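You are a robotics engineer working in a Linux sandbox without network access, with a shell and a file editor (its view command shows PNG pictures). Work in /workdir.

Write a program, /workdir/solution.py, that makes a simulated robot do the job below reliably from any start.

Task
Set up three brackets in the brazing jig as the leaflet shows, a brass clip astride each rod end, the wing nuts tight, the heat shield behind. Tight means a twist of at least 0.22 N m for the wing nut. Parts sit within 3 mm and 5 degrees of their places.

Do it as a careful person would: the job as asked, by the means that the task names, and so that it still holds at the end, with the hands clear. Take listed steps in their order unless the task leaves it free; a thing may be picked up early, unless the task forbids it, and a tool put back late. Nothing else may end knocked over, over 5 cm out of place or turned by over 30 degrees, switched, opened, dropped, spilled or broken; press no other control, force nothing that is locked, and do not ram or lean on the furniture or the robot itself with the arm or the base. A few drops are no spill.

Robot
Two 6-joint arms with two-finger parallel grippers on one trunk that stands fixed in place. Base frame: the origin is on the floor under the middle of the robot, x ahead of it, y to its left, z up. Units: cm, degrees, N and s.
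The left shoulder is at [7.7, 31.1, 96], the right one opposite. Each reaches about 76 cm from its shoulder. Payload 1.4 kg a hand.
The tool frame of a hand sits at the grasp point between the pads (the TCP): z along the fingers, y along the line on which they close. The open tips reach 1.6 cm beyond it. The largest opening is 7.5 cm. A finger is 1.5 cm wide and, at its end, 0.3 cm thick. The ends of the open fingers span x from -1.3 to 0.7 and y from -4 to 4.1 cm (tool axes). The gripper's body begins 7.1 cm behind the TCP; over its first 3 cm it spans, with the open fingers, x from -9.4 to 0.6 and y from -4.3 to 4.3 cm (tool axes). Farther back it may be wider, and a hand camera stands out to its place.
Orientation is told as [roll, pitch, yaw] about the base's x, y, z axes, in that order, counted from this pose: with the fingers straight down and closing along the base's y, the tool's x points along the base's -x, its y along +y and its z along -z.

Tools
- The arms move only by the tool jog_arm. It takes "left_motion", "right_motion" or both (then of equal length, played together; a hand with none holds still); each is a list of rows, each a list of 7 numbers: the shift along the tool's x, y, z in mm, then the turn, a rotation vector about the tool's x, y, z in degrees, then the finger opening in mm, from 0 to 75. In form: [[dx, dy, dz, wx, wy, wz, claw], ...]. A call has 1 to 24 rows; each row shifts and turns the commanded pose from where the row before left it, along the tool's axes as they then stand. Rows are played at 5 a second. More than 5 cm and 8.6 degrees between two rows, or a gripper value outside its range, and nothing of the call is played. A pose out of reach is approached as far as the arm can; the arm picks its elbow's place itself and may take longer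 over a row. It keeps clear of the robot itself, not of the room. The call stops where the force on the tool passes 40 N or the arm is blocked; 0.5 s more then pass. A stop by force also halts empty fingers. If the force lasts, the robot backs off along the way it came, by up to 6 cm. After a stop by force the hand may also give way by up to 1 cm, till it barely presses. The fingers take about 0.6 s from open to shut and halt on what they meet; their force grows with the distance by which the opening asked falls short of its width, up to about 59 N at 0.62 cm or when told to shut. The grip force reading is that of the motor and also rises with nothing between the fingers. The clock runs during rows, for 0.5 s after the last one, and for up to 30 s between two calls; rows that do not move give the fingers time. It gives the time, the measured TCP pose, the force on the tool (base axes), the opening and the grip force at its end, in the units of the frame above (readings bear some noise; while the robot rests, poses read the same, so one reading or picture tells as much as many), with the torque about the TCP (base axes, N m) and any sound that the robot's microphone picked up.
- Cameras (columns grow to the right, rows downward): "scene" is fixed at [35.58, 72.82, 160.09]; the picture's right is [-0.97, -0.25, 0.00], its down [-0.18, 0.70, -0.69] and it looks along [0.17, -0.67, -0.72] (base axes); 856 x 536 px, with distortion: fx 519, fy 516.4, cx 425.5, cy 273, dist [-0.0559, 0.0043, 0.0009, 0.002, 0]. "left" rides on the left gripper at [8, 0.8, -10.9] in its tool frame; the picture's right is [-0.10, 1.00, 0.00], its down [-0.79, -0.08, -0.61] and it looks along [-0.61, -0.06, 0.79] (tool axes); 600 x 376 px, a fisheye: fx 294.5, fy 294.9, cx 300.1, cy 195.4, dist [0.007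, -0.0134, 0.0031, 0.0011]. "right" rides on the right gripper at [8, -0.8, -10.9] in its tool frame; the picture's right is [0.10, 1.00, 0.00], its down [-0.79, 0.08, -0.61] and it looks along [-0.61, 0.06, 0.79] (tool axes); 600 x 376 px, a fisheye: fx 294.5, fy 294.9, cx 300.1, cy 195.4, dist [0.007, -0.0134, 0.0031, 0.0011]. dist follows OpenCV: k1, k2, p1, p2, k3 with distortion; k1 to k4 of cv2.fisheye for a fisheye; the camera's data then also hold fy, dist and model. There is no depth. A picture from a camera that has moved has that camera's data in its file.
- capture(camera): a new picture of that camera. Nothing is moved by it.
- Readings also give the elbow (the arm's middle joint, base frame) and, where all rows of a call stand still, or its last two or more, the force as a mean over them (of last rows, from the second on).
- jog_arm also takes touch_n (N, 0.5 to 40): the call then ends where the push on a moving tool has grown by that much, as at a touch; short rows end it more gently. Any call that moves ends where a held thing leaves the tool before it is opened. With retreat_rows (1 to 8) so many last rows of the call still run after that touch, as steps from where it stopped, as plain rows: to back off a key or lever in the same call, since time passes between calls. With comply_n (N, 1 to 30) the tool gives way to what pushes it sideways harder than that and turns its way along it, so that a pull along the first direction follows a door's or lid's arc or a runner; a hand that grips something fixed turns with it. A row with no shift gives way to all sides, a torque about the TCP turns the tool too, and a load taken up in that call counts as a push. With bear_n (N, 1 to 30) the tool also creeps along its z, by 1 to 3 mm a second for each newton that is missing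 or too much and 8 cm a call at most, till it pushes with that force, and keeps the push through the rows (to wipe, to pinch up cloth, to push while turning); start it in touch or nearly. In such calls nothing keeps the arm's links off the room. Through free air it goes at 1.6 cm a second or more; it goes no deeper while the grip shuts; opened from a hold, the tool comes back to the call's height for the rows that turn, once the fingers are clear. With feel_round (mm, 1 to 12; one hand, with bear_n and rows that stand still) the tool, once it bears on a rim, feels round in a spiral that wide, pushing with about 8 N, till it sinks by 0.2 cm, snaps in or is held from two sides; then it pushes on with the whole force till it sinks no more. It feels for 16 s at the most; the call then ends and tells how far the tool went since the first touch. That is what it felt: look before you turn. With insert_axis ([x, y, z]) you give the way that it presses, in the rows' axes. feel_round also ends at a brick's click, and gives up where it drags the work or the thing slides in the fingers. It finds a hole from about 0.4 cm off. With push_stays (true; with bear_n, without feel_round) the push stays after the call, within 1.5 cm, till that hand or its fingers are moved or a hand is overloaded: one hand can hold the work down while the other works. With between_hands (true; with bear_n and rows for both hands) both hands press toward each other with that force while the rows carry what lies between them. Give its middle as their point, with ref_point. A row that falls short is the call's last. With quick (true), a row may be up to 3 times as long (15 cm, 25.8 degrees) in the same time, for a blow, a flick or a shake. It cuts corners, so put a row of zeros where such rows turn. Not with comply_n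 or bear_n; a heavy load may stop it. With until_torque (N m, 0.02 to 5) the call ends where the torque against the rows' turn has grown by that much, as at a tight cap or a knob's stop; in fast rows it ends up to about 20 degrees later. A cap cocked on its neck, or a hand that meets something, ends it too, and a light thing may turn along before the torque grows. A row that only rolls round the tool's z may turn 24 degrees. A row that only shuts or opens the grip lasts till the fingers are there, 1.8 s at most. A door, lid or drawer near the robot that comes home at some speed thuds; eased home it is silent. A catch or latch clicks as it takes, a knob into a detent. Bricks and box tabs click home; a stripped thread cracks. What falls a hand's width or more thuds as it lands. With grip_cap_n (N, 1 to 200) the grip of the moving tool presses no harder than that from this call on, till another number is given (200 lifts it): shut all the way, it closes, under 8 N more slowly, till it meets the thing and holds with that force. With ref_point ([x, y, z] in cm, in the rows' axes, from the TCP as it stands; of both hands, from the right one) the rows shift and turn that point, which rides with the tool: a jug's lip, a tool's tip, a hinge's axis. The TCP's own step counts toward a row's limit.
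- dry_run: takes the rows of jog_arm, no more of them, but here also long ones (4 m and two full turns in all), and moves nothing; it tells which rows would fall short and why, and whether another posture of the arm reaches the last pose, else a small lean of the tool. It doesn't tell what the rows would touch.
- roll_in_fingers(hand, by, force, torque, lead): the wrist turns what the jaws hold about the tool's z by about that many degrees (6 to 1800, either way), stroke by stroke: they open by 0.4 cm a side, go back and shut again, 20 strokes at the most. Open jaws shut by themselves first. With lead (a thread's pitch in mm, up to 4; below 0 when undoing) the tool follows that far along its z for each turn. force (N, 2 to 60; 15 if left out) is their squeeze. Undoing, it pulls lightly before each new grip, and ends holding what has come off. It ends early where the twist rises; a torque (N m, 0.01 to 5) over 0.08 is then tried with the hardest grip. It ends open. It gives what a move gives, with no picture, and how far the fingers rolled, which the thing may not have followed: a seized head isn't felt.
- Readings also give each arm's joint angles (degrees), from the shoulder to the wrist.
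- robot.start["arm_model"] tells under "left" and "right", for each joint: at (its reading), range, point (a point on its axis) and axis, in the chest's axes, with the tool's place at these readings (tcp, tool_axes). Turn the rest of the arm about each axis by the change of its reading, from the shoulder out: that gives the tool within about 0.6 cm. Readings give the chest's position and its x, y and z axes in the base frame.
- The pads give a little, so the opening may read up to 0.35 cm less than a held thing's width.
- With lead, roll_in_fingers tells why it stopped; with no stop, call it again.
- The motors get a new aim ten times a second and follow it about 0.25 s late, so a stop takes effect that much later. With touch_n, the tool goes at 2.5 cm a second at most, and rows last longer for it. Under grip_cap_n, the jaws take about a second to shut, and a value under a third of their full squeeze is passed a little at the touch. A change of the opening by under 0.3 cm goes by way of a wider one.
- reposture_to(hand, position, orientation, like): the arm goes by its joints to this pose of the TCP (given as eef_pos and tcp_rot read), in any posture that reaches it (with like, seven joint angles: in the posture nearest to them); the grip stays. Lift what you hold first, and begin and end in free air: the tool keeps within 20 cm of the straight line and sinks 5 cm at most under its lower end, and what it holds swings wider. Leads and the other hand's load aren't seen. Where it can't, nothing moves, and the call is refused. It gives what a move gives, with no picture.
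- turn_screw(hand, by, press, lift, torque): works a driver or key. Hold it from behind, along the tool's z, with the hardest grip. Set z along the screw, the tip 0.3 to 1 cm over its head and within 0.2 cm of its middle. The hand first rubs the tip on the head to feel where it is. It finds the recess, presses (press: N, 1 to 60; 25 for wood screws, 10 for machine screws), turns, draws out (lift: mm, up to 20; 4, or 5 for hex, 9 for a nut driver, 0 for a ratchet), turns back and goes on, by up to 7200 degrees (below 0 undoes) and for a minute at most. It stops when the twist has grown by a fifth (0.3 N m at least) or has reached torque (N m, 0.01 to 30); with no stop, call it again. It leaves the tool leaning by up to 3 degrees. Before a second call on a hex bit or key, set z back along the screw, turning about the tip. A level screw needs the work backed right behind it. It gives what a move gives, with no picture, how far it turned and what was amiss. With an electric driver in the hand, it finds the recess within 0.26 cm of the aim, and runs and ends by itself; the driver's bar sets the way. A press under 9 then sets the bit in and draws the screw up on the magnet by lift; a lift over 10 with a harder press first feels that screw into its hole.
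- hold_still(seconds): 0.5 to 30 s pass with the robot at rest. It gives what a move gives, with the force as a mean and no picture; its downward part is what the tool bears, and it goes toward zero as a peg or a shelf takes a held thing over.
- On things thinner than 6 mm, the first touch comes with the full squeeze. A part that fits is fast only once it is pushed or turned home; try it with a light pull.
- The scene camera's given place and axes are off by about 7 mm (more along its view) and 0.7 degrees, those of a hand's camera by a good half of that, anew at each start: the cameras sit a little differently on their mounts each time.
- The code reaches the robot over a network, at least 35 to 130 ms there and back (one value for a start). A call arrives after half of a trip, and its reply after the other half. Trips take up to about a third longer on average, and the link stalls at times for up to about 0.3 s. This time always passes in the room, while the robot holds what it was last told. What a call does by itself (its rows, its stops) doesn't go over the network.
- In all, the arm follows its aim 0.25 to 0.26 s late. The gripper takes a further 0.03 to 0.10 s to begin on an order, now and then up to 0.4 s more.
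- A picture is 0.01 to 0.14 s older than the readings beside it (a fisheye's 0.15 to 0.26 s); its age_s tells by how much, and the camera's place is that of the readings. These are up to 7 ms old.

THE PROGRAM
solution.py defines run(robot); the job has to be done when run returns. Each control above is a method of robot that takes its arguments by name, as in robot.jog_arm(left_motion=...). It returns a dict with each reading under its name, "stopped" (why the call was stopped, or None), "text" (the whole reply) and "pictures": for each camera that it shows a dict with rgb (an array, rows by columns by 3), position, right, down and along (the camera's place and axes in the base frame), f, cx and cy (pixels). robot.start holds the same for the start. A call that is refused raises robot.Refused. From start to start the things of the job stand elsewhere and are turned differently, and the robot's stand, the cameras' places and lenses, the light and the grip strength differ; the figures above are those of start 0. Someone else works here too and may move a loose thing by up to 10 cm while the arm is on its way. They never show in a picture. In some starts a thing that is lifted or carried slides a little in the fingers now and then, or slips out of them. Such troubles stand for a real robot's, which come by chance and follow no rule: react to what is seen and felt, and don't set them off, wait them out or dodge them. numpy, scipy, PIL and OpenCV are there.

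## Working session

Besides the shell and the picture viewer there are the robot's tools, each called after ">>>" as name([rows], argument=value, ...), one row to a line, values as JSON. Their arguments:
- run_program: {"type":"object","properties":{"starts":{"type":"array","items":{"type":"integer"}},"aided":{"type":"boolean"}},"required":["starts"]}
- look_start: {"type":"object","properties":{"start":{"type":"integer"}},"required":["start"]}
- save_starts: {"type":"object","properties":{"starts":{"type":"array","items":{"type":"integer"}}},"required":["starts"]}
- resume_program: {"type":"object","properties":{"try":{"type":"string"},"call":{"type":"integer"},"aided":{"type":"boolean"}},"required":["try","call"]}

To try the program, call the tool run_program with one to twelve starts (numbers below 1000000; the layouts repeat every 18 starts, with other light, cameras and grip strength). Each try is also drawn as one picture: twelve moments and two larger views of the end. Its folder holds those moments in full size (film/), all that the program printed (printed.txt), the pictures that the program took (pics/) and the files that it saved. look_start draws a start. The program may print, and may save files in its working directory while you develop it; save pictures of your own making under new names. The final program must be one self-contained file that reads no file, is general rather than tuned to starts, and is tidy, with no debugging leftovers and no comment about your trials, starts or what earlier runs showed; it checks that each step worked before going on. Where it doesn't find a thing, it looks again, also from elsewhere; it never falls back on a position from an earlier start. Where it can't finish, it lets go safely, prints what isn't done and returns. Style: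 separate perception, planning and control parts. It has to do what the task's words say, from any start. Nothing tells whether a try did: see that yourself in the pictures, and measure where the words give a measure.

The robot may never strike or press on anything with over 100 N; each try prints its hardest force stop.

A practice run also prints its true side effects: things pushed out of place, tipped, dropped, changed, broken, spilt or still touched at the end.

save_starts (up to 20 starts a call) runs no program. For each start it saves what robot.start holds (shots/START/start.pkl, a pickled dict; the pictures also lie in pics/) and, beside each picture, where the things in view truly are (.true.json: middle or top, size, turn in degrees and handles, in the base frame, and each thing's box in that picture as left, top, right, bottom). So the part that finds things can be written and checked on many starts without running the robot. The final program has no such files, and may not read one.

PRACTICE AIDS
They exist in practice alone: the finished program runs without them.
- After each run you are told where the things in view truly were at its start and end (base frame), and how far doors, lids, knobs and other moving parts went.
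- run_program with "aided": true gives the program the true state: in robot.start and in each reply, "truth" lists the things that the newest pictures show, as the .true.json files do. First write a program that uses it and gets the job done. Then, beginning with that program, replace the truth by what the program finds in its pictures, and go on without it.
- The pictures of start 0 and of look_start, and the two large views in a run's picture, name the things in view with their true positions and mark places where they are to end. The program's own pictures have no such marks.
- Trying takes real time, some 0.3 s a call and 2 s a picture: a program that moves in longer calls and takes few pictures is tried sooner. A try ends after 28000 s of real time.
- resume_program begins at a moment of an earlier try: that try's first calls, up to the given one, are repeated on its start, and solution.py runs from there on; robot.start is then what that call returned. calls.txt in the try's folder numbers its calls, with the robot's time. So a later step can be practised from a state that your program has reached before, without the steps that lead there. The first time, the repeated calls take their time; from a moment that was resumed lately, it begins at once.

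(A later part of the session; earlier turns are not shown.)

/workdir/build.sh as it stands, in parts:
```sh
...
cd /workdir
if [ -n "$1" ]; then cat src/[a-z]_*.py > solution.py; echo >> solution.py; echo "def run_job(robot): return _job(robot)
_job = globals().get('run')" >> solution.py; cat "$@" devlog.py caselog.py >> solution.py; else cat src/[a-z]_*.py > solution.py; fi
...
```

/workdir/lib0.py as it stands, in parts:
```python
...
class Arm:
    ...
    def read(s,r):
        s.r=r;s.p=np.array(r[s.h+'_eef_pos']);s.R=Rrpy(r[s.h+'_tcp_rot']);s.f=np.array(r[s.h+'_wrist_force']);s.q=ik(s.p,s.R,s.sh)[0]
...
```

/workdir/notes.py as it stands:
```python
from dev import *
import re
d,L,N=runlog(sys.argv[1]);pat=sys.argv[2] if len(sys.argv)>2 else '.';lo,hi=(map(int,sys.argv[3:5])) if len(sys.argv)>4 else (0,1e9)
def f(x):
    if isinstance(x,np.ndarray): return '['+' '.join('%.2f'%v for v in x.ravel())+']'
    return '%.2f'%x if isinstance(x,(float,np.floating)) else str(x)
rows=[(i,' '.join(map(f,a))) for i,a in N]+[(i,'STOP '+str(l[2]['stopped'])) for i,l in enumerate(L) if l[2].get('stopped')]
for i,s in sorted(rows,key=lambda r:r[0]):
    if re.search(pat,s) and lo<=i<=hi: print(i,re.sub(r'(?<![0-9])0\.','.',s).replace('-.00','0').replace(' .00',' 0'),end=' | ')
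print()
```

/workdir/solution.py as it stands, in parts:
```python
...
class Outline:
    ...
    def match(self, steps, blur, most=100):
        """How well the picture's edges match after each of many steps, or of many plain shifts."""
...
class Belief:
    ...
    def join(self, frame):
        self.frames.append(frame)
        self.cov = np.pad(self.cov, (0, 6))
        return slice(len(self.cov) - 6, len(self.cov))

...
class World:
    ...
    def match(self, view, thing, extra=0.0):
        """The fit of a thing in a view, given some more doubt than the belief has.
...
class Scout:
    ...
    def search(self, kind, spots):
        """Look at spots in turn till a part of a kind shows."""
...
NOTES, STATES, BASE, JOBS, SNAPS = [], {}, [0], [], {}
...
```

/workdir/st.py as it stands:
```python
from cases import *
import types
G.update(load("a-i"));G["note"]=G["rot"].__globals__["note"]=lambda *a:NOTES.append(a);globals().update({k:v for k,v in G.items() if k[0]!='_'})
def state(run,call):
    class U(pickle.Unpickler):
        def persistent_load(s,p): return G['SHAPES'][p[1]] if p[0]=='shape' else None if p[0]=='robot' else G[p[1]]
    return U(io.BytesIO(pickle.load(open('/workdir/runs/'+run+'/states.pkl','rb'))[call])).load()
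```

```bash
cd /workdir; cp -r src bak/src_0345; grep -n "note(\|save(" src/*.py; cat > strip.py <<'EOF'
import glob, re, ast
lines = "".join(open(f).read() for f in sorted(glob.glob("src/[a-z]_*.py"))).split("\n")
out = [l for l in lines if not re.match(r"\s*(note|save)\(.*\)\s*$", l)]
text = "\n".join(out)
tree = ast.parse(text)
for node in ast.walk(tree):
    if isinstance(node, ast.ExceptHandler) and node.name:
        if not any(isinstance(n, ast.Name) and n.id == node.name for b in node.body for n in ast.walk(b)):
            out[node.lineno - 1] = out[node.lineno - 1].replace(" as " + node.name, "")
text = "\n".join(out)
assert not re.search(r"\b(note|save|JOBS)\b", text), re.findall(r".*\b(?:note|save|JOBS)\b.*", text)
open("solution.py", "w").write(text)
EOF
python3 strip.py && python3 -m py_compile solution.py && wc -l solution.py; python3 -m pyflakes solution.py; cat t69.py; awk 'length>130' solution.py | wc -l
```

```text
src/e_world.py:220:            note("wider", thing.kind, fit and fit.merit, wider.merit, pose_step(wider.motion))
src/e_world.py:236:        note("choose", thing.kind, fit and fit.merit, free and free.merit, fit and free and (free.evidence - fit.evidence) / fit.outline.size)
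src/e_world.py:255:            note("recognise", fit and fit.merit, fit and pose_step(fit.motion))
src/e_world.py:275:        note("sits", thing.kind, pose_step(inverse(nearest()) @ thing.pose))
src/e_world.py:298:                note("fix", thing.kind, fit.merit, wider and wider.merit)
src/e_world.py:429:            note("over", now.merit, over.merit)
src/e_world.py:446:                note("other", kind, merit, other.merit, angle_between(where, thing.pose))
src/g_control.py:92:        note("recover", stop[:60])
src/g_control.py:201:            note("sink", -miss(), pressed)
src/g_control.py:216:            note("drag", gone, pull, (self.tool - start)[:3, 3])
src/g_control.py:229:                note("resync", self.aim - self.readings)
src/g_control.py:235:                    note("resync", pose_step(inverse(tool) @ self.tool))
src/h_job.py:145:            note("handle", arm.hand.opening, pose_step(inverse(board.pose @ handle.tool) @ arm.tool))
src/h_job.py:154:            note("board", board.pose[:3, 3], yaw_of(board.pose))
src/h_job.py:168:        note("tow", touch[:3, 3], carry(touch, PAD[0]), plan.shift)
src/h_job.py:178:            note("tow down", carry(inverse(strap.pose) @ arm.tool, PAD[0]))
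src/h_job.py:233:            note("rolled", miss())
src/h_job.py:243:        note("grip", kind, width, opening, arm.reply[arm.side + "_grip_force"], pose_step(inverse(thing.pose @ leg.grasp.tool) @ arm.tool))
src/h_job.py:271:        note("held", thing.kind, fit and fit.merit, pose_step(thing.local))
src/h_job.py:300:                note("miss", -miss(), pose_step(inverse(jig.pose @ local) @ thing.pose)[3:])
src/h_job.py:305:            note("down", pose_step(inverse(jig.pose @ local) @ thing.pose))
src/h_job.py:360:        note("twist", 7 * np.r_[free, False].argmin())
src/h_job.py:373:        note("turned", angle, yaw_of(arm.tool @ inverse(start)), leg.grasp.width, arm.hand.opening)
src/h_job.py:387:            note("slide", ahead, height)
src/h_job.py:420:                note("trouble", "plan anew")
src/i_job.py:27:        note("nut", pose_step(inverse(jig.pose @ self.seat) @ nut.pose), tilt_of(nut.pose))
src/i_job.py:45:        note("stroke", arm.hand.opening, yaw_of(arm.tool @ pose(turn=DOWN)), arm.reply[arm.side + "_moment"][2])
src/i_job.py:106:            note("right", carry(inverse(jig.pose), near_tip(arm.tool, opening)))
src/i_job.py:122:            note("wall", pose_step(inverse(jig.pose @ tipped) @ shield.pose))
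src/i_job.py:124:            note("level", pose_step(inverse(jig.pose @ level) @ shield.pose))
src/i_job.py:127:            note("level", pose_step(inverse(jig.pose @ level) @ shield.pose))
src/i_job.py:148:        note("push", end, lap, pose_step(inverse(shield.pose @ touch) @ arm.tool))
src/i_job.py:157:        note("shield", plan.side, plan.grip[:3, 3], plan[2:])
src/i_job.py:160:        save(JOBS[-1])
src/i_job.py:171:        save(JOBS[-1])
src/i_job.py:189:            note("shield seen", in_jig, pose_step(shield.local))
src/i_job.py:199:                note("trouble", str(trouble))
src/i_job.py:256:        save(self)
src/i_job.py:259:            note("leg", kind, index, leg.side, leg.cost, thing.centre, 180 - tilt_of(leg.tool), leg.grasp.width)
src/i_job.py:263:                note("trouble", str(trouble))
src/i_job.py:302:                    save(self)
src/i_job.py:320:        note("amiss", [thing.kind for thing in amiss])
src/i_job.py:341:        save(self)
src/i_job.py:347:        save(self)
2926 solution.py
from st import *
import traceback
class Fake:
    Refused=KeyError
    def __init__(s,job,rep):
        s.P={k:tool_pose(a.aim) for k,a in job.arms.items()};s.w={k:7.5 for k in s.P};s.rep=rep;s.n=0;s.job=job
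    def out(s,stop=None):
        s.n+=1;r=dict(s.rep,stopped=stop,text='')
        for k,P in s.P.items():
            r[k+'_eef_pos']=P[:3,3]+SHOULDERS[k];r[k+'_tcp_rot']=Rotation.from_matrix(P[:3,:3]@DOWN.T).as_euler('xyz',degrees=True);r[k+'_gripper_width']=s.w[k]
        return r
    def jog_arm(s,**k):
        side='left' if 'left_motion' in k else 'right'
        for row in k[side+'_motion']:
            assert np.linalg.norm(row[:3])<(150 if k.get('quick') else 50) and np.linalg.norm(row[3:6])<(25.8 if k.get('quick') else 8.6)
            s.P[side]=s.P[side]@step_pose(np.array(row[:6])/(10,10,10,1,1,1));s.w[side]=max(row[6]/10,1.5)
        return s.out('the torque grew' if k.get('until_torque')==0.5 else None)
    def reposture_to(s,hand,position,orientation):
        s.P[hand]=pose(np.array(position)-SHOULDERS[hand],Rotation.from_euler('xyz',orientation,degrees=True).as_matrix()@DOWN);return s.out()
    def hold_still(s,seconds): return s.out()
for run,sv in(('043_start231',935),('043_start231',1142),('043_start217',None)):
    d,L,N=runlog(run)
    if sv is None: sv=[a[1] for c,a in N if a[0]=='saved'][-4]
    job=state(run,sv);W=job.world;W.failed_tools=[];R=Fake(job,next(l[2] for l in L[sv::-1] if l[0]=='hold_still'))
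    for a in job.arms.values(): a.robot=R;a.moves=30
    Scout.look=lambda s,a:True
    H=iter([0,.03,.08,.08,0]*9)
    def choose(s,v,t,poses,doubt):
        if t.kind=='nut': t.attach(s.jig);t.local=seats('nut')[t.seat]@flat_pose(0,0,next(H),40)
        return True
    World.choose=choose;World.reconsider=lambda *a:True
    for nut in [n for n in W.all('nut') if n.seat is not None]:
        st=next(s for s in W.all('strap') if s.seat==nut.seat);st.local=st.local@flat_pose(0,0,0,-6);NOTES.clear();t0=time.time();R.n=0
        try: job.fasten(nut)
        except Exception: traceback.print_exc()
        print(run,nut.seat,R.n,[a for a in NOTES if a[0] in('turned',)],'%.0fs'%(time.time()-t0))
4
python3.13: No module named pyflakes
```

```bash
cd /workdir; cat src/h_job.py
```

```text
# =============================================================================
# Control: finding, taking and placing parts
# =============================================================================

class Scout:
    """Takes the hand cameras to where they see what is needed."""

    BOARDS = {"left": "sheet board", "right": "rod board"}
    STOCK = {"left": ("sheet", "clip", "shield"), "right": ("rod", "strap", "nut")}
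    # Spots ahead of the jig's middle and toward a board's side, with a turn of the hand toward the jig.
    ROUND_THE_JIG = ((-16, 46, 0), (-17, 13, 0), (16, 20, 25), (-2, 48, 0), (-19, 30, 0), (0, 0, 0), (-17, -10, 0),
                     (16, 40, 0), (-6, -34, 0))

    def __init__(self, world, arms):
        self.world, self.arms = world, arms

    def use(self, side):
        """One arm, with the other one parked."""
        for other, arm in self.arms.items():
            if other != side:
                arm.park()
        return self.arms[side]

    def look(self, arm):
        """A view from where an arm is, with the arm's errors corrected by it."""
        view = arm.view()
        self.world.follow_fingers(view)
        self.world.follow_fixtures(view)
        return view

    def look_at(self, side, spot, near, turn=0.0, level=84.0):
        arm = self.use(side)
        tool = viewpoint(arm.hand, self.world.terrain(), np.array(spot, float), near, turn, level)
        if tool is None:
            return None
        arm.travel(tool, 7.5)
        return self.look(arm)

    def find_fixture(self, side, kind, spot, height, ys, yaws):
        for turn, ahead, near in ((0, 0, 34), (20, 8, 38), (-20, -6, 30), (0, 4, 42)):
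            view = self.look_at(side, spot + ahead * X, near, turn, 93.0)
            if view and self.world.find_fixture(view, kind, height, (36, 72), ys, yaws):
                return
        raise Trouble(f"the {kind} was not found")

    def survey(self):
        """Find the jig, the boards and what lies on them; this also calibrates both arms."""
        world = self.world
        for arm in self.arms.values():
            arm.park()
        self.find_fixture("left", "jig", np.array([50.0, 0.0, JIG_TOP]), JIG_TOP, (-18, 18), [0])
        for side, sign in (("right", -1), ("left", 1)):
            self.look_at(side, world.jig.centre, 26, 0, 91.0)
            beside = world.jig.pose[:3, 3] + (-5, 34 * sign, BOARD - JIG_TOP)
            self.find_fixture(side, self.BOARDS[side], beside, BOARD, (beside[1] - 12, beside[1] + 12), [-4, 0, 4])
            board = world.all(self.BOARDS[side])[0]
            for ahead in (8, -1, -10):
                view = self.look_at(side, carry(board.pose, ahead * X), 20)
                if view:
                    world.follow_parts(view)
                    for kind in filter(self.missing, self.STOCK[side]):
                        world.discover(view, kind, carry(board.pose, ahead * X), (9, 12), [UPRIGHT])

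    def missing(self, kind):
        return KINDS[kind][0] > sum(thing.seat is not None or thing.merit > 0.58 for thing in self.world.all(kind))

    def spots(self, kind):
        """Where to look for a part that has not been seen, the likelier places first, each with a turn of the hand."""
        side = "left" if kind in self.STOCK["left"] else "right"
        sign, jig = 1 if side == "left" else -1, self.world.jig.pose[:3, 3]
        board = self.world.all(self.BOARDS[side])[0]
        on_board = [(carry(board.pose, ahead * X), 0) for ahead in (-7, 7)]
        round_it = [(jig + (x, sign * y, 0), -sign * turn) for x, y, turn in self.ROUND_THE_JIG]
        spots = round_it[:5] + on_board + round_it[5:] if kind == "strap" else on_board + round_it
        return spots + [(spot, 30 * sign if turn == 0 else 0) for spot, turn in spots]

    def side_for(self, spot):
        return "left" if spot[1] > self.world.jig.centre[1] else "right"

    def look_closely(self, thing):
        """Check how a loose part lies."""
        view, thing.revised = self.look_at(self.side_for(thing.centre), thing.centre, 15), False
        if view:
            self.world.reconsider(view, thing)

    def search(self, kind, spots):
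        """Look at spots in turn till a part of a kind shows."""
        world = self.world
        for spot, turn in spots:
            spot = np.r_[spot[:2], world.terrain().at(spot)]
            view = self.look_at(self.side_for(spot), spot, 22, turn, 86.0)
            if view:
                world.follow_parts(view)
                for attitudes in [UPRIGHT], KINDS[kind][2][1:]:
                    found = world.discover(view, kind, spot, (24, 24) if kind == "strap" else (12, 12), attitudes, True)
                    for thing in found:
                        if thing.merit < 0.72:
                            self.look_closely(thing)
                    if found and any(thing in world.things for thing in found):
                        return True
                    if found:
                        break
        return False

    def search_near(self, thing):
        """Look for a part round the place where it was lost."""
        aside = ((0, 0, 0), (-6, 0, 30), (0, 8, -30), (0, -8, 30), (6, 0, -30))
        known = self.world.all(thing.kind)
        self.search(thing.kind, [(thing.centre + (x, y, 0), turn) for x, y, turn in aside])
        for found in self.world.all(thing.kind):
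            if found not in known:
                found.failures = thing.failures

    def sits(self, arm, thing, seat):
        """Whether a part is seen on a seat, from where an arm is or else from a better place."""
        if self.world.sits(self.look(arm), thing, seat):
            return True
        view = self.look_at(arm.side, thing.centre, 14, 20)
        return view is not None and self.world.sits(view, thing, seat)


class Slider:
    """Slides things along the table."""

    def __init__(self, world, scout):
        self.world, self.scout = world, scout
        self.homes = {}

    def shift_board(self, board, goal):
        """Slide a board till its middle is at a goal. Tells if it is there."""
        world, side = self.world, self.scout.side_for(board.centre)
        for _ in range(3):
            shift = (goal - board.pose[:3, 3]) * (1, 1, 0)
            handle = best_handle(world, world.hands[side], board, shift) if abs(shift[0]) > 1.2 else None
            if handle is None:
                break
            arm = self.scout.use(side)
            arm.travel(shifted(board.pose @ handle.tool, Handler.HOVER * Z), handle.opening)
            self.scout.look(arm)
            arm.reach(shifted(board.pose @ handle.tool, 0.1 * Z))
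            if handle.width:
                arm.set_claw(handle.width - 0.58)
            note("handle", arm.hand.opening, pose_step(inverse(board.pose @ handle.tool) @ arm.tool))
            if not handle.width or abs(arm.hand.opening - handle.width) < 0.35:
                gap = unit(shift) * (0.0 if handle.width else 0.45)
                start = shifted(arm.tool, gap)
                arm.drag(shift + gap)
                world.slide(board, arm.tool @ inverse(start), start)
            arm.set_claw(handle.opening)
            arm.rise(Handler.HOVER)
            self.scout.look_at(side, board.centre, 28)
            note("board", board.pose[:3, 3], yaw_of(board.pose))
        return np.linalg.norm((goal - board.pose[:3, 3])[:2]) < 3.0

    def draw(self, board, shift):
        """Shift a board for the time being."""
        self.homes.setdefault(board, board.pose[:3, 3].copy())
        self.shift_board(board, board.pose[:3, 3] + shift)

    def tow(self, strap):
        """Draw a strap out from behind the jig with the finger tips. Tells if there was a way to try."""
        world, plan = self.world, plan_tow(self.world, strap)
        if plan is None:
            return False
        arm, touch = self.scout.use(plan.side), inverse(strap.pose) @ plan.tool
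        note("tow", touch[:3, 3], carry(touch, PAD[0]), plan.shift)
        arm.travel(shifted(plan.tool, 2.0 * Z), 0.0)

        def miss():
            return carry(strap.pose @ touch, PAD[0]) - carry(arm.tool, PAD[0])

        if world.reconsider(self.scout.look(arm), strap) and distance(strap.pose @ touch, plan.tool) < 1.0:
            arm.sink(miss, 0.35, 0.1, 0.2)
            start = arm.tool
            arm.play([arm.aim + share * arm.bearing(arm.readings, -2.0) for share in (0.5, 1, 1)])
            note("tow down", carry(inverse(strap.pose) @ arm.tool, PAD[0]))
            if miss()[2] < -0.3:
                world.failed_tools.append(plan.tool)
            arm.drag(plan.shift, 2.5)
            arm.rise(Handler.HOVER)
            world.lose(strap)
            strap.local = shifted(strap.pose, (arm.tool - start)[:3, 3] * (1, 1, 0))
            self.scout.search_near(strap)
        return True

    def restore(self, board):
        """Put a board back where it stood. Tells if it is there."""
        return board not in self.homes or self.shift_board(board, self.homes[board])


class Handler:
    """Takes a part and puts it down."""

    HOVER = 2.5
    SQUEEZE = 0.4
    SLIDE = spread_of((0.4, 0.02, 0.4), (1.5, 8.0, 1.5))
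    # How far above its place a part first meets the jig.
    ENTRY = {"sheet": 1.0, "rod": 1.1, "clip": 0.6, "strap": 2.15, "nut": 0.48}
    # From how far above its place it finds its own way.
    ENOUGH = {"sheet": 0.55, "shield": 0.6}
    # Where to aim, try by try: toward the wrist, since a part that is pressed skids away from it, and sideways.
    AIMS = ((0.06, 0), (0.03, 0), (0.2, 0), (-0.12, 0), (0.05, 0.17), (0.05, -0.17))

    def __init__(self, world, scout):
        self.world, self.scout = world, scout

    def approach(self, thing, leg):
        """Bring the open fingers round a part; they are lined up before they pass its top."""
        world, arm = self.world, self.scout.use(leg.side)
        planned, grasp = thing.pose, inverse(thing.pose) @ leg.tool
        top = carry(planned, thing.shape.corners)[:, 2].max()
        entry = min(top - carry(leg.tool, finger_points(leg.opening))[:, 2].min(), 1.3)
        arm.travel(shifted(leg.tool, self.HOVER * Z), leg.opening)
        for height, shift in ((entry + 0.45, 0.8), (0.0, 1.0)):
            if not world.reconsider(self.scout.look(arm), thing):
                raise Trouble(f"a {thing.kind} is not where it was seen")
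            if distance(thing.pose @ grasp, planned @ grasp) > shift or angle_between(thing.pose, planned) > 10 * shift:
                raise Trouble(f"a {thing.kind} lies otherwise than it seemed")
            if height:
                arm.reach(shifted(thing.pose @ grasp, height * Z))

        def miss():
            return carry(thing.pose @ grasp, PAD[0]) - carry(arm.tool, PAD[0])

        pressed = arm.sink(miss, entry, 0.2, 0.4)
        if miss()[2] < -0.25:
            pressed = arm.sink(miss, entry, 0.2, 0.4)
        if is_rolled(thing, leg.tool):
            # The lower finger stays on the table as it closes.
            arm.swing([shifted(thing.pose @ grasp, -0.15 * Z)] * 2, press=0.8)
            note("rolled", miss())
        elif pressed > 0.3:
            arm.relax()
        return arm

    def pick(self, thing, leg):
        world, arm, kind, width = self.world, self.approach(thing, leg), thing.kind, leg.grasp.width
        rolled = is_rolled(thing, leg.tool)
        arm.set_claw({"clip": 0.6, "shield": 0.5}.get(kind, width - self.SQUEEZE))
        opening = arm.hand.opening
        note("grip", kind, width, opening, arm.reply[arm.side + "_grip_force"], pose_step(inverse(thing.pose @ leg.grasp.tool) @ arm.tool))
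        if opening < arm.claw + 0.12:
            arm.set_claw(leg.opening)
            arm.rise(self.HOVER)
            raise Trouble(f"the fingers missed a {kind}")
        crosswise = kind == "clip" and tilt_of(thing.pose) < 15 and (opening > 1.035) != (width > 1.1)
        world.take_hold(arm.hand, thing, leg.grasp.tool if opening < width + 0.07 or crosswise else None)
        if crosswise:
            thing.turn_axes(flat_pose(0, 0, 0, 90))
        if rolled:
            thing.loosen(spread_of(0.15, 10.0), pose(carry(arm.tool, PAD[0])))
        arm.rise(self.HOVER + (kind == "shield"))
        self.check_hold(arm, thing)
        return arm

    def check_hold(self, arm, thing):
        """Look where a held part is now; it may have slid in the fingers."""
        view = self.scout.look(arm)
        thing.loosen(spread_of((0.03, 0.01, 0.03), (0.1, 0.7, 0.1)), arm.tool)
        if thing.kind == "shield":
            fit = self.world.follow(view, thing, 0.6)
        elif thing.kind == "clip":
            # It is too small to show how far from the camera it is, so it is taken to slide only up or down.
            down = np.r_[0.4 * arm.tool[2, :3], 0, 0, 0]
            doubt = spread_of((0.05, 0.02, 0.05), (1.5, 8.0, 1.5)) + np.outer(down, down)
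            fit = self.world.follow_widely(view, thing, doubt, pose(thing.centre, arm.tool[:3, :3]))
        else:
            fit = self.world.follow_widely(view, thing, self.SLIDE, arm.tool)
        note("held", thing.kind, fit and fit.merit, pose_step(thing.local))

    def insert(self, arm, thing, local, entry, aims):
        """Bring a held part down to a pose of the jig's frame and leave it pressed there."""
        jig, terrain = self.world.jig, self.world.terrain()

        def tool_for(height):
            return shifted(jig.pose @ local, height * Z + aside) @ inverse(thing.local)

        def miss():
            way = (jig.pose @ local - thing.pose)[:3, 3]
            return way + aside * np.clip(-way[2] / min(entry, 0.6), 0, 1)

        def check_reach():
            body = carry(tool_for(0), BODY_POINTS)
            if arm.hand.readings_for(tool_for(0))[1] < -1 or (body[:, 2] < terrain.at(body) - 0.3).any():
                raise OutOfReach(f"the place of a {thing.kind} is out of reach")

        aside = np.zeros(3)
        check_reach()
        arm.travel(above(arm.hand, tool_for(entry + 0.7), 1.5))
        self.check_hold(arm, thing)
        for inward, sideways in aims:
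            wristward = unit((arm.hand.base.pose - arm.tool)[:3, 3] * (1, 1, 0))
            aside = inward * wristward + sideways * np.cross(Z, wristward)
            for _ in range(3):
                check_reach()
                arm.reach(tool_for(entry + 0.7))
                self.check_hold(arm, thing)
                note("miss", -miss(), pose_step(inverse(jig.pose @ local) @ thing.pose)[3:])
                if np.linalg.norm(miss()[:2]) < 0.5 and angle_between(thing.pose, jig.pose @ local) < 2.5:
                    break
            arm.sink(miss, entry, 0.1)
            self.check_hold(arm, thing)
            note("down", pose_step(inverse(jig.pose @ local) @ thing.pose))
            if -miss()[2] < self.ENOUGH.get(thing.kind, 0.25) and angle_between(thing.pose, jig.pose @ local) < 7:
                return
            arm.reach(above(arm.hand, tool_for(entry + 0.9), 0.6))
            thing.loosen(0.1 * self.SLIDE, arm.tool)
            self.check_hold(arm, thing)
        raise Trouble(f"a {thing.kind} would not go in")

    def release(self, arm, thing):
        if np.abs(arm.aim - arm.readings).max() > 1.0:
            arm.relax()
        self.world.let_go(thing, self.world.jig)
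        arm.set_claw(opening_for(arm.hand.opening + (0.7 if thing.kind == "sheet" else 0.1)))
        arm.rise(self.HOVER)

    def bring(self, arm, thing, goal):
        """Bring a held part down on a level spot, or onto a seat where it is not to stay."""
        local = inverse(self.world.jig.pose) @ goal
        if any(distance(local, seat) < 0.3 for seat in seats(thing.kind)):
            self.insert(arm, thing, local, self.ENTRY.get(thing.kind, 2.8), self.AIMS)
        else:
            self.insert(arm, thing, local, 2.0 if thing.kind == "shield" else 0.1, self.AIMS[:1])

    def put_back(self, arm, thing, origin, tool):
        """Let go of a held part where it was taken; if it has turned in the fingers, with the hand as it was then."""
        down, planned = False, origin @ inverse(thing.local)
        if distance(planned, tool) < 2.0 and angle_between(planned, tool) < 12 or thing.kind == "shield":
            with contextlib.suppress(Trouble):
                self.bring(arm, thing, origin)
                down = True
        if not arm.held:
            return
        if not down:
            arm.travel(shifted(tool, (self.HOVER + 1) * Z))
            arm.sink(lambda: (tool - arm.tool)[:3, 3], self.HOVER, 1.0, 0.4)
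        self.release(arm, thing)
        self.world.reconsider(self.scout.look(arm), thing)

    def onward(self, arm, thing, leg, goal):
        """Where to bring a part that has been taken: as was planned, unless it lies otherwise in the fingers."""
        as_planned = alike(thing.kind, thing.local, inverse(leg.grasp.tool), 0.35, 8)
        as_planned &= angle_between(thing.local, inverse(leg.grasp.tool)) < 90
        if not as_planned or arm.hand.readings_for(leg.goal @ inverse(thing.local))[1] < 1:
            leg = Carrier(self.world, thing).best(goal)
        if leg is None:
            raise Trouble(f"a {thing.kind} is held awkwardly")
        return leg.goal

    def start_thread(self, arm, nut):
        """Twist a held nut onto its stud, as far as the arm can follow."""
        foot, tools = nut.pose[:3, 3], []
        upright = pose(foot, rot(Z, yaw_of(nut.pose))) @ inverse(nut.local)
        for angle in range(7, 120, 7):
            tools.append(turned(upright, rot(Z, -angle), foot))
        free = np.isfinite(tool_costs(arm.hand, self.world.terrain(), np.array(tools), *np.full((2, len(tools)), arm.hand.opening + 1.2)))
        note("twist", 7 * np.r_[free, False].argmin())
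        arm.swing(tools[:max(np.r_[free, False].argmin(), 8)], press=0.6, until_torque=0.4)

    def turn_strap(self, strap, place):
        """Turn a strap about its stud to a place of the jig's frame."""
        world = self.world
        leg = Carrier(world, strap).plan(world.jig.pose @ place, False)
        if leg is None:
            raise Trouble("a strap is out of reach")
        arm = self.approach(strap, leg)
        arm.set_claw(leg.grasp.width - self.SQUEEZE)
        start, angle = arm.tool, (yaw_of(world.jig.pose @ place @ inverse(strap.pose)) + 90) % 180 - 90
        arm.swing([turned(start, rot(Z, share * angle), strap.centre) for share in (0.3, 0.6, 1, 1, 1)])
        note("turned", angle, yaw_of(arm.tool @ inverse(start)), leg.grasp.width, arm.hand.opening)
        arm.set_claw(leg.opening)
        arm.rise(self.HOVER)
        world.sits(self.scout.look(arm), strap, place)

    def set_clip(self, arm, clip, local):
        """Put a clip on its rod and slide it along to its place.

        A clip that stands on its sheet, but is seen above it, is farther from the camera than it seems.
        """
        self.insert(arm, clip, shifted(local, -0.07 * X), self.ENTRY["clip"], self.AIMS)
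        for _ in range(3):
            ahead, _, height = (clip.pose - self.world.jig.pose @ local)[:3, 3]
            ahead += 1.5 * np.clip(height, -0.05, 0.18)
            note("slide", ahead, height)
            if abs(ahead) < 0.12:
                break
            arm.creep(-ahead * X)
            self.check_hold(arm, clip)

    def deliver(self, arm, thing, leg, place):
        """Bring a held part to a place of the jig's frame, or else down on the way there. Tells which."""
        seat = self.world.jig.pose @ place
        goal = self.onward(arm, thing, leg, seat)
        if distance(goal, seat) > 0.1:
            self.bring(arm, thing, goal)
            return False
        local = inverse(self.world.jig.pose) @ goal
        if thing.kind == "clip":
            self.set_clip(arm, thing, local)
        else:
            self.insert(arm, thing, local, self.ENTRY[thing.kind], self.AIMS)
        return True

    def move(self, thing, leg, index):
        """Take a part and put it on a seat, or down on the way there."""
        world, kind, origin, place = self.world, thing.kind, thing.pose, landing(thing.kind, index)
        local = inverse(world.jig.pose) @ leg.goal
        try:
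            arm = self.pick(thing, leg)
        except Trouble:
            world.failed_tools.append(leg.tool)
            raise
        try:
            try:
                final = self.deliver(arm, thing, leg._replace(goal=world.jig.pose @ local), place)
            except OutOfReach:
                note("trouble", "plan anew")
                final = self.deliver(arm, thing, leg._replace(goal=world.jig.pose @ local), place)
        except Trouble:
            if arm.held:
                self.put_back(arm, thing, origin, leg.tool)
            raise
        if final and kind == "nut":
            self.start_thread(arm, thing)
        self.release(arm, thing)
        if not final:
            world.reconsider(self.scout.look(arm), thing)
        elif self.scout.sits(arm, thing, place):
            thing.seat = index
        else:
            raise Trouble(f"a {kind} does not sit right")
```

```bash
cd /workdir; for s in 234 239 245; do echo == $s; python3 notes.py 044_start$s '^(leg|trouble|held|miss|amiss|STOP|board|choose|raised)' | cut -c1-170 | tail -32; done
```

```text
== 234
39 leg sheet 0 left 17.66 [48.72 35.71 75.89] 49.90 4.82 | 51 held sheet .62 [-1.56 .01 3.24 -98.34 -98.17 44.69] | 55 held sheet .84 [-.99 0 3.52 -92.55 -92.03 50.17] | 
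== 239
39 leg sheet 0 left 14.51 [48.22 35.89 75.90] 34.96 4.82 | 52 held sheet .91 [.05 0 1.26 -107.11 -107.00 33.73] | 55 held sheet .87 [.04 0 1.28 -107.11 -106.94 33.51] | 5
== 245
39 leg sheet 0 left 10.43 [44.75 39.77 75.90] 45.08 4.82 | 51 held sheet .87 [-1.50 .03 2.85 -101.71 -99.23 41.20] | 55 held sheet .89 [-1.54 .03 2.90 -101.66 -99.13 40.8
```

```bash
cd /workdir; for s in 234 245; do echo == $s; python3 notes.py 044_start$s '^(leg|trouble|held|miss|amiss|STOP|board|down|sits|recover)' | tr '|' '\n' | cut -c1-130 | head -90; done; echo == 239;  python3 notes.py 044_start239 '^(leg|trouble|held|miss|amiss|STOP|board|down|sits|other|grip)' | tr '|' '\n' | cut -c1-130 | grep -n "" | sed -n '/leg clip 4/,$p' | head -90
```

```text
== 234
39 leg sheet 0 left 17.66 [48.72 35.71 75.89] 49.90 4.82 
 51 held sheet .62 [-1.56 .01 3.24 -98.34 -98.17 44.69] 
 55 held sheet .84 [-.99 0 3.52 -92.55 -92.03 50.17] 
 58 held sheet .82 [-1.02 .01 3.55 -92.70 -91.80 50.31] 
 58 miss [.04 -.11 1.50] [.27 .41 .26] 
 64 held sheet .78 [-1.05 .01 3.61 -92.83 -91.71 50.36] 
 64 down [-.12 -.08 .79 -.09 .13 .40] 
 67 held sheet .66 [-1.83 .06 3.55 -98.95 -96.51 45.30] 
 70 held sheet .74 [-1.91 .07 3.63 -99.09 -96.60 45.19] 
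 70 miss [.24 -.12 2.00] [-.21 -.54 .09] 
 77 held sheet .62 [-1.92 .06 3.63 -99.14 -96.78 44.95] 
 77 down [-.03 .12 .05 -.07 .22 -.21] 
 82 leg sheet 0 right 7.27 [54.49 -5.66 82.21] 46.00 4.82 
 100 held sheet .83 [.28 -.02 1.20 100.68 -100.57 -42.35] 
 103 held sheet .85 [.23 -.02 1.26 100.70 -100.56 -42.51] 
 106 held sheet .89 [.21 -.02 1.30 100.74 -100.58 -42.59] 
 106 miss [.27 0 1.72] [-.05 -.82 .12] 
 112 held sheet .88 [.19 -.02 1.32 100.78 -100.59 -42.61] 
 112 down [.01 -.08 .07 .06 -.85 -.01] 
 117 sits sheet [.04 .05 .02 -.03 .04 -.12] 
 136 board [52.48 30.13 74.90] -2.34 
 136 leg sheet 1 left 10.44 [49.21 35.43 75.89] 50.35 4.82 
 148 held sheet .63 [-1.47 -.01 2.98 -98.77 -98.78 43.97] 
 151 held sheet .85 [-.88 -.05 3.29 -92.22 -92.02 48.99] 
 154 held sheet .88 [-.84 -.07 3.24 -91.79 -92.34 48.88] 
 154 miss [-.09 -.06 1.43] [.25 .65 -.06] 
 160 held sheet .81 [-.85 -.08 3.25 -91.54 -92.46 48.84] 
 160 down [.02 -.01 .66 .02 -.19 -.14] 
 163 held sheet .79 [-.85 -.08 3.24 -91.43 -92.45 48.90] 
 166 held sheet .86 [-.84 -.07 3.15 -91.77 -92.46 48.77] 
 166 miss [-.01 .06 2.18] [-.39 .21 .45] 
 173 held sheet .89 [-.83 -.09 3.21 -91.66 -92.44 48.43] 
 173 down [.20 -.10 .24 -.80 -.25 .54] 
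 177 sits sheet [-.02 -.14 .07 -8.50 3.16 -8.72] 
 181 sits sheet [.11 -.66 .04 -2.05 -8.86 -1.80] 
 181 trouble a sheet does not sit right 
 181 leg sheet 1 right 11.15 [54.71 -6.31 82.11] 48.69 4.82 
 186 trouble a sheet is not where it was seen 
 192 leg sheet 1 left 12.88 [57.34 35.06 75.89] 49.95 4.82 
 205 trouble the fingers missed a sheet 
 205 leg sheet 1 left 13.88 [57.41 35.08 75.88] 44.77 4.82 
 208 trouble a sheet lies otherwise than it seemed 
 208 leg sheet 1 left 20.00 [58.08 34.70 75.91] 54.40 4.82 
 220 held sheet .74 [.67 .01 .75 -92.45 -92.73 51.05] 
 223 held sheet .72 [.63 .01 .78 -93.80 -94.23 49.79] 
 226 held sheet .78 [.62 .01 .81 -94.01 -94.52 49.64] 
 226 miss [-.15 -.03 1.87] [-.53 -.39 -.21] 
 232 held sheet .64 [.59 .01 .81 -94.28 -94.84 49.33] 
 232 down [.08 -.44 .91 -2.93 -.02 -.60] 
 235 held sheet .72 [.64 .02 .76 -92.20 -92.86 51.21] 
 238 held sheet .77 [.62 .02 .78 -92.20 -92.89 51.13] 
 238 miss [-.18 -.08 1.63] [.36 .01 -.14] 
 245 held sheet .72 [.63 .02 .79 -91.79 -92.59 51.55] 
 245 down [.08 -.21 .97 -.91 -.44 -.03] 
 248 held sheet .82 [.41 .03 .72 -93.14 -94.35 50.55] 
 251 held sheet .82 [.40 .03 .73 -93.09 -94.46 50.57] 
 251 miss [-.12 0 2.00] [-.24 -.14 -.04] 
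 258 held sheet .83 [.35 .03 .80 -92.95 -94.63 50.45] 
 258 down [-.13 -.36 1.11 -2.04 .16 -.66] 
 261 held sheet .89 [.38 .03 .91 -92.13 -94.17 50.92] 
 264 held sheet .86 [.36 .03 .93 -92.11 -94.13 50.94] 
 264 miss [.09 -.04 2.04] [.10 -.41 -.16] 
 270 held sheet .88 [.32 .03 .95 -92.25 -94.23 50.81] 
 270 down [.12 -.51 1.07 -2.22 -.15 -.13] 
 273 held sheet .89 [.21 .03 .93 -92.86 -94.84 50.29] 
 276 held sheet .87 [.20 .03 .95 -92.90 -94.82 50.29] 
 276 miss [-.10 0 1.72] [.01 -.11 .04] 
 282 held sheet .89 [.20 .03 .95 -92.90 -94.82 50.27] 
 282 down [.01 -.31 1.21 -1.10 -.99 -.14] 
 285 held sheet .91 [.27 .03 1.00 -92.36 -94.21 50.82] 
 288 held sheet .88 [.26 .03 1.00 -92.35 -94.16 50.86] 
 288 miss [.06 -.08 2.09] [.32 -.38 .16] 
 296 held sheet .82 [.26 .03 1.01 -92.43 -94.19 50.83] 
 296 down [.08 .10 .21 -1.82 .14 -.24] 
 301 leg sheet 1 left 7.88 [54.39 5.71 82.29] 49.87 4.82 
 314 held sheet .81 [-2.57 .01 4.43 -97.57 -97.43 45.51] 
 317 held sheet .86 [-2.64 .02 4.54 -97.64 -97.45 45.47] 
 320 held sheet .85 [-2.69 .02 4.61 -97.69 -97.44 45.43] 
 320 miss [.15 -.09 1.82] [-.22 -.13 .35] 
 329 held sheet .88 [-2.71 .03 4.63 -97.71 -97.44 45.40] 
 329 down [.00 -.28 .38 -1.54 -.27 -.12] 
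 334 sits sheet [.98 -.14 .43 -.40 -.06 -.21] 
 337 sits sheet [.32 -.09 .45 -2.20 -7.40 -1.62] 
 337 trouble a sheet does not sit right 
 337 leg sheet 1 left 9.88 [54.90 -5.74 82.52] 52.50 4.82 
 340 trouble a sheet is not where it was seen 
 543 leg sheet 2 right 19.01 [56.21 -7.14 82.07] 49.85 4.82 
 555 held sheet .79 [-1.78 0 3.75 95.16 -95.42 -48.24] 
 558 held sheet .89 [-1.78 -.01 3.76 95.00 -95.43 -48.50] 
 561 held sheet .88 [-1.78 -.01 3.76 94.94 -95.51 -48.61] 
== 245
39 leg sheet 0 left 10.43 [44.75 39.77 75.90] 45.08 4.82 
 51 held sheet .87 [-1.50 .03 2.85 -101.71 -99.23 41.20] 
 55 held sheet .89 [-1.54 .03 2.90 -101.66 -99.13 40.88] 
 58 held sheet .86 [-1.56 .03 2.92 -101.67 -99.08 40.76] 
 58 miss [.04 .01 1.88] [-.06 .16 .41] 
 74 held sheet .63 [-1.68 .08 3.05 -101.86 -98.82 42.11] 
 74 down [.04 -.22 .25 -3.33 -1.07 .63] 
 79 sits sheet [0 -.02 .01 -.02 .02 .15] 
 95 board [52.58 34.22 74.91] -3.31 
 95 leg sheet 1 left 8.28 [49.41 39.58 75.90] 30.10 4.82 
 110 held sheet .92 [-.42 .01 1.42 -111.64 -108.59 29.30] 
 113 held sheet .72 [-.42 .01 1.43 -111.55 -108.42 29.54] 
 116 held sheet .73 [-.43 .01 1.45 -111.67 -108.51 29.42] 
 116 miss [.19 -.07 1.89] [-.02 -.31 .26] 
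 122 held sheet .73 [-.44 .01 1.46 -111.56 -108.44 29.46] 
 122 down [.03 -.04 0 -.32 -.16 .32] 
 127 sits sheet [.02 -.04 .01 -.01 .05 .31] 
 127 leg sheet 2 left 9.55 [57.61 39.09 75.90] .05 4.82 
 141 held sheet .86 [-.66 -.01 1.20 127.32 127.11 .19] 
 142 recover stopped in row 10 (left hand): the held thing left the tool; 
 142 STOP stopped in row 10 (left hand): the held thing left the tool; the commanded pose is now the measured one 
 143 trouble a sheet slipped out of the fingers 
 149 leg sheet 2 left 10.32 [58.28 39.29 75.90] 6.19 4.82 
 152 trouble a sheet lies otherwise than it seemed 
 332 leg rod 1 right 6.82 [64.25 -23.89 76.26] 27.82 5.44 
 345 held rod .76 [-1.46 -.01 2.35 -.17 -151.58 -.13] 
 348 held rod .82 [-1.43 -.02 2.30 -.09 -151.56 -.26] 
 351 held rod .79 [-1.41 -.02 2.28 -.09 -151.44 -.36] 
 351 miss [.11 .11 1.81] [-.11 .04 -.18] 
 358 held rod .58 [-1.39 -.02 2.25 -.13 -151.29 -.33] 
 358 down [.13 .01 .05 .13 -.60 -.26] 
 363 sits rod [-.02 .01 0 0 -.07 .09] 
 363 leg rod 2 right 6.74 [64.54 -32.12 76.17] 23.94 5.44 
 375 held rod .84 [-1.51 -.03 2.08 .40 -155.62 -.23] 
 379 held rod .83 [-1.52 -.04 2.07 .51 -155.95 -.36] 
 382 held rod .80 [-1.52 -.04 2.06 .54 -156.04 -.41] 
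 382 miss [-.04 .10 1.91] [.05 -.44 -.03] 
 388 held rod .61 [-1.50 -.04 2.05 .48 -155.78 -.42] 
 388 down [.02 0 0 -.06 -.59 -.14] 
 393 sits rod [0 -.01 0 -.01 -.10 -.06] 
 393 leg clip 0 left 9.78 [48.78 25.51 75.31] 54.90 1.00 
 407 held clip .59 [.88 .01 1.40 .01 -123.31 .03] 
 410 held clip .69 [.87 .01 1.44 .02 -123.36 .03] 
 413 held clip .69 [.87 .01 1.44 .04 -123.16 .03] 
 413 miss [-.12 -.09 1.25] [.04 .29 -.07] 
 418 held clip .73 [.86 .02 1.44 .06 -123.16 .04] 
 418 down [.02 0 .01 -.11 .21 .14] 
 422 sits clip [-.01 0 0 -.10 .04 .99] 
 422 leg clip 1 left 8.76 [41.22 25.90 75.38] 45.25 1.00 
 436 held clip .67 [.72 0 1.46 .02 -135.08 .01] 
 439 held clip .77 [.72 0 1.46 .03 -134.86 -.01] 
 442 held clip .68 [.72 0 1.46 .05 -134.80 -.01] 
 442 miss [-.05 -.08 1.33] [-.29 .17 -.01] 
 449 held clip .76 [.74 0 1.46 .08 -134.48 -.04] 
 449 down [.07 -.07 .02 -.48 .01 .21] 
 453 sits clip [.11 -.03 0 .15 .07 -1.17] 
 453 leg clip 2 left 8.60 [41.49 30.72 75.37] 29.82 1.00 
 466 held clip .59 [.39 -.01 1.72 .02 -150.52 -.04] 
 469 held clip .71 [.35 -.01 1.61 .20 -148.11 -.13] 
 472 held clip .81 [.35 -.01 1.61 .38 -148.23 -.57] 
 472 miss [-.06 .02 .97] [-.38 .02 .02] 
 478 held clip .80 [.36 -.01 1.61 .41 -148.41 -.79] 
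 478 down [-.04 .06 .06 -.55 -.43 -.06] 
 482 sits clip [.02 .03 0 -.18 .08 .24] 
 482 leg clip 3 left 8.52 [49.06 30.34 75.30] 24.87 1.00 
 494 held clip .73 [.52 0 1.79 .01 -155.32 .01] 
 497 held clip .68 [.51 0 1.78 .01 -155.23 .01] 
 500 held clip .74 [.51 0 1.78 .05 -155.28 -.01] 
 500 miss [-.01 .10 1.07] [.02 -.12 .31] 
 505 held clip .81 [.48 0 1.76 .09 -155.34 -.02] 
 505 down [.07 -.02 .04 .06 -.18 .19] 
 509 sits clip [.18 -.02 0 .08 .02 -.08] 
 513 sits clip [.17 -.01 0 -.03 -.06 .04] 
 513 sits clip [0 .02 0 -.07 0 .64] 
 518 sits clip [-.14 .02 0 -.02 -.01 -.57] 
 518 sits clip [.06 .03 0 -.07 -.06 .27] 
 518 amiss [] 
 518 leg strap 1 right 6.37 [53.86 -29.12 75.56] 35.52 6.38 
 531 held strap .83 [.48 -.03 1.78 -171.18 .19 54.72] 
 534 held strap .87 [.57 -.04 2.05 -169.08 1.50 61.07] 
 537 held strap .89 [.56 -.04 2.07 -169.29 2.06 61.12] 
 537 miss [-.07 0 2.60] [.16 -.25 .93] 
 546 held strap .91 [.55 -.03 2.08 169.17 -2.32 -61.15] 
 546 down [-.05 .05 .04 -.30 .59 1.08] 
 550 sits strap [-.02 .04 .01 -.02 .01 .36] 
 553 leg strap 2 right 6.33 [41.55 -48.90 74.69] 25.69 6.38 
 566 held strap .88 [.28 -.02 1.93 -175.47 .09 39.64] 
 571 held strap .90 [.29 -.03 1.93 -175.34 .15 40.05] 
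 574 held strap .90 [.28 -.03 1.93 -175.35 .18 40.08] 
 574 miss [-.15 .16 2.49] [-.19 -.30 .40] 
== 239
159: 565 leg clip 4 left 8.57 [49.22 21.74 75.31] 29.89 1.00 
160: 568 other clip .81 .82 1.16 
161: 575 grip clip 1.00 .95 34.20 [.02 .11 .13 .02 .20 .37] 
162: 578 held clip .72 [.38 0 1.62 .01 -150.17 -.02] 
163: 581 held clip .65 [.31 0 1.54 -.04 -152.99 -.48] 
164: 584 held clip .66 [.32 0 1.56 -.16 -153.42 -.79] 
165: 584 miss [-.24 -.20 1.09] [-.22 -.26 -.15] 
166: 591 held clip .73 [.35 0 1.58 -.03 -154.05 -.51] 
167: 591 down [.07 -.06 .12 -.28 -.57 .04] 
168: 594 held clip .76 [.38 0 1.59 .19 -153.67 -.38] 
169: 597 held clip .83 [.40 -.01 1.59 .39 -152.71 -.24] 
170: 600 held clip .84 [.42 -.01 1.59 .56 -152.06 -.13] 
171: 605 sits clip [.11 -.05 0 .09 .08 .26] 
172: 609 other clip .85 .85 .13 
173: 671 other clip .03 .06 .04 
174: 674 other clip .27 .03 161.27 
175: 677 other clip .05 .02 90.82 
176: 680 other clip .63 .69 13.05 
177: 683 other clip .04 .58 7.38 
178: 712 sits clip [.10 -.10 .03 -.25 -.18 -1.13] 
179: 715 sits clip [.08 -.05 .02 -2.29 -.54 -.90] 
180: 715 sits clip [.15 .01 0 -.01 .05 .29] 
181: 720 sits clip [-.03 -.01 0 .10 -.03 .25] 
182: 720 sits clip [-.03 0 0 .10 0 .34] 
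183: 720 amiss [] 
184: 720 leg strap 1 right 6.41 [54.17 -37.08 75.60] 40.54 6.38 
185: 729 grip strap 6.38 6.36 34.80 [-.01 0 -.04 -.11 .03 -.23] 
186: 732 held strap .88 [.68 0 1.87 .02 -140.03 .03] 
187: 735 held strap .87 [.70 -.01 1.86 .01 -139.78 .06] 
188: 738 held strap .86 [.70 -.01 1.86 .01 -139.88 .07] 
189: 738 miss [-.04 .08 2.90] [.09 -.02 -.09] 
190: 745 held strap .90 [.70 -.01 1.86 0 -139.93 .09] 
191: 745 down [.04 -.01 .01 .19 -.59 -.25] 
192: 750 sits strap [.02 -.01 .01 .01 -.11 -.34] 
193: 753 leg strap 2 right 6.34 [46.16 -55.60 74.69] 30.40 6.38 
194: 763 grip strap 6.38 6.37 35.30 [-.03 -.03 .06 -.13 -.47 -.20] 
195: 766 held strap .90 [.47 -.01 1.88 .02 -149.99 0] 
196: 771 held strap .86 [.46 -.01 1.89 .04 -150.25 .04] 
197: 774 held strap .88 [.46 -.01 1.89 .03 -150.41 .07] 
198: 774 miss [.00 .07 3.01] [.06 -.33 -.15] 
199: 782 held strap .86 [.46 -.01 1.89 .03 -150.36 .10] 
200: 782 down [.12 0 .03 .03 -.61 -.22] 
201: 786 sits strap [.08 .02 .03 -.01 -.11 -.32] 
202: 786 leg nut 1 right 6.88 [48.09 -30.25 75.92] 50.20 1.70 
203: 792 other nut .72 .80 .43 
204: 796 grip nut 1.70 1.58 29.10 [-.14 0 .06 -.34 -.06 -.40] 
205: 799 held nut .78 [.85 0 1.57 .04 -129.92 .01] 
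206: 802 held nut .73 [.86 0 1.56 .09 -129.65 -.01] 
207: 805 held nut .75 [.87 0 1.54 .13 -129.39 -.03] 
208: 805 miss [-.06 .21 1.28] [-.46 .02 .11] 
209: 812 held nut .69 [.88 0 1.52 .19 -129.21 -.07] 
210: 812 down [.05 .03 .12 0 -.24 .31] 
211: 818 sits nut [.00 0 .07 .06 -.35 .33] 
212: 929 STOP stopped in row 4 (right hand): the torque grew by the amount asked; the commanded pose is now the measured one 
213: 931 STOP stopped in row 3 (right hand): the torque grew by the amount asked; the commanded pose is now the measured one 
214: 940 sits strap [.02 .01 0 .06 -.11 .78] 
215: 940 leg nut 2 right 6.69 [48.61 -45.00 75.90] 35.21 1.70 
216: 950 grip nut 1.70 1.60 29.70 [-.03 -.01 .08 -.13 -.13 .49] 
217: 953 held nut .82 [.65 0 1.66 -171.72 -.02 53.86] 
218: 957 held nut .75 [.65 -.01 1.67 -171.65 -.01 54.07] 
219: 960 held nut .73 [.65 -.01 1.68 -171.57 -.01 54.34] 
220: 960 miss [0 .09 1.18] [.10 .10 .43] 
221: 965 held nut .71 [.65 -.01 1.69 -171.58 -.03 54.32] 
222: 965 down [-.04 .01 .13 .19 .40 .46] 
223: 971 sits nut [0 0 .08 .08 .02 1.00] 
224: 1066 STOP stopped in row 12 (right hand): the torque grew by the amount asked; the commanded pose is now the measured one 
225: 1072 STOP stopped in row 4 (right hand): the torque grew by the amount asked; the commanded pose is now the measured one 
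226: 1074 STOP stopped in row 3 (right hand): the torque grew by the amount asked; the commanded pose is now the measured one 
227: 1082 sits strap [.08 .01 .02 -.02 -.06 .51] 
228: 1087 sits clip [.08 -.22 .04 -2.51 -.59 -1.21] 
229: 1090 sits strap [.00 0 0 0 -.09 .39] 
230: 1090 sits clip [.05 -.03 .01 .01 -.07 -.27] 
231: 1090 sits clip [.13 .01 0 -.04 .04 -.09] 
232: 1095 sits clip [-.03 .01 0 .03 -.09 .17] 
233: 1095 sits clip [-.04 .01 0 .08 -.08 .42] 
234: 1095 sits strap [.08 .01 .02 -.03 -.04 .50] 
235: 1095 amiss [] 
236: 1112 board [44.68 30.96 74.88] .14 
237: 1125 grip shield 1.20 1.16 41.80 [-.09 -.16 -.14 -4.95 -.22 2.97] 
238: 1128 held shield .90 [.02 -.04 8.78 -110.35 -110.53 29.16] 
239: 1132 held shield .93 [.05 -.03 8.78 -110.26 -110.40 29.33] 
240: 1135 held shield .95 [.06 -.03 8.77 -110.24 -110.39 29.31] 
241: 1135 miss [.17 .10 2.34] [.27 -.41 .30] 
242: 1144 held shield .93 [.14 -.02 8.75 -109.76 -110.23 29.83] 
243: 1144 down [.14 .10 -.12 .74 -1.50 .07] 
244: 1149 held shield .88 [.20 -.01 8.73 -109.46 -110.10 30.23] 
245: 1160 sits rod [.00 .19 -.01 .05 -.04 .45] 
246: 1160 sits sheet [.02 -.04 .01 -.03 -.03 .88] 
247: 1160 sits clip [.12 -.17 -.01 -2.89 .31 -1.58] 
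248: 1163 sits rod [.01 .01 0 .03 -.07 -.12] 
```

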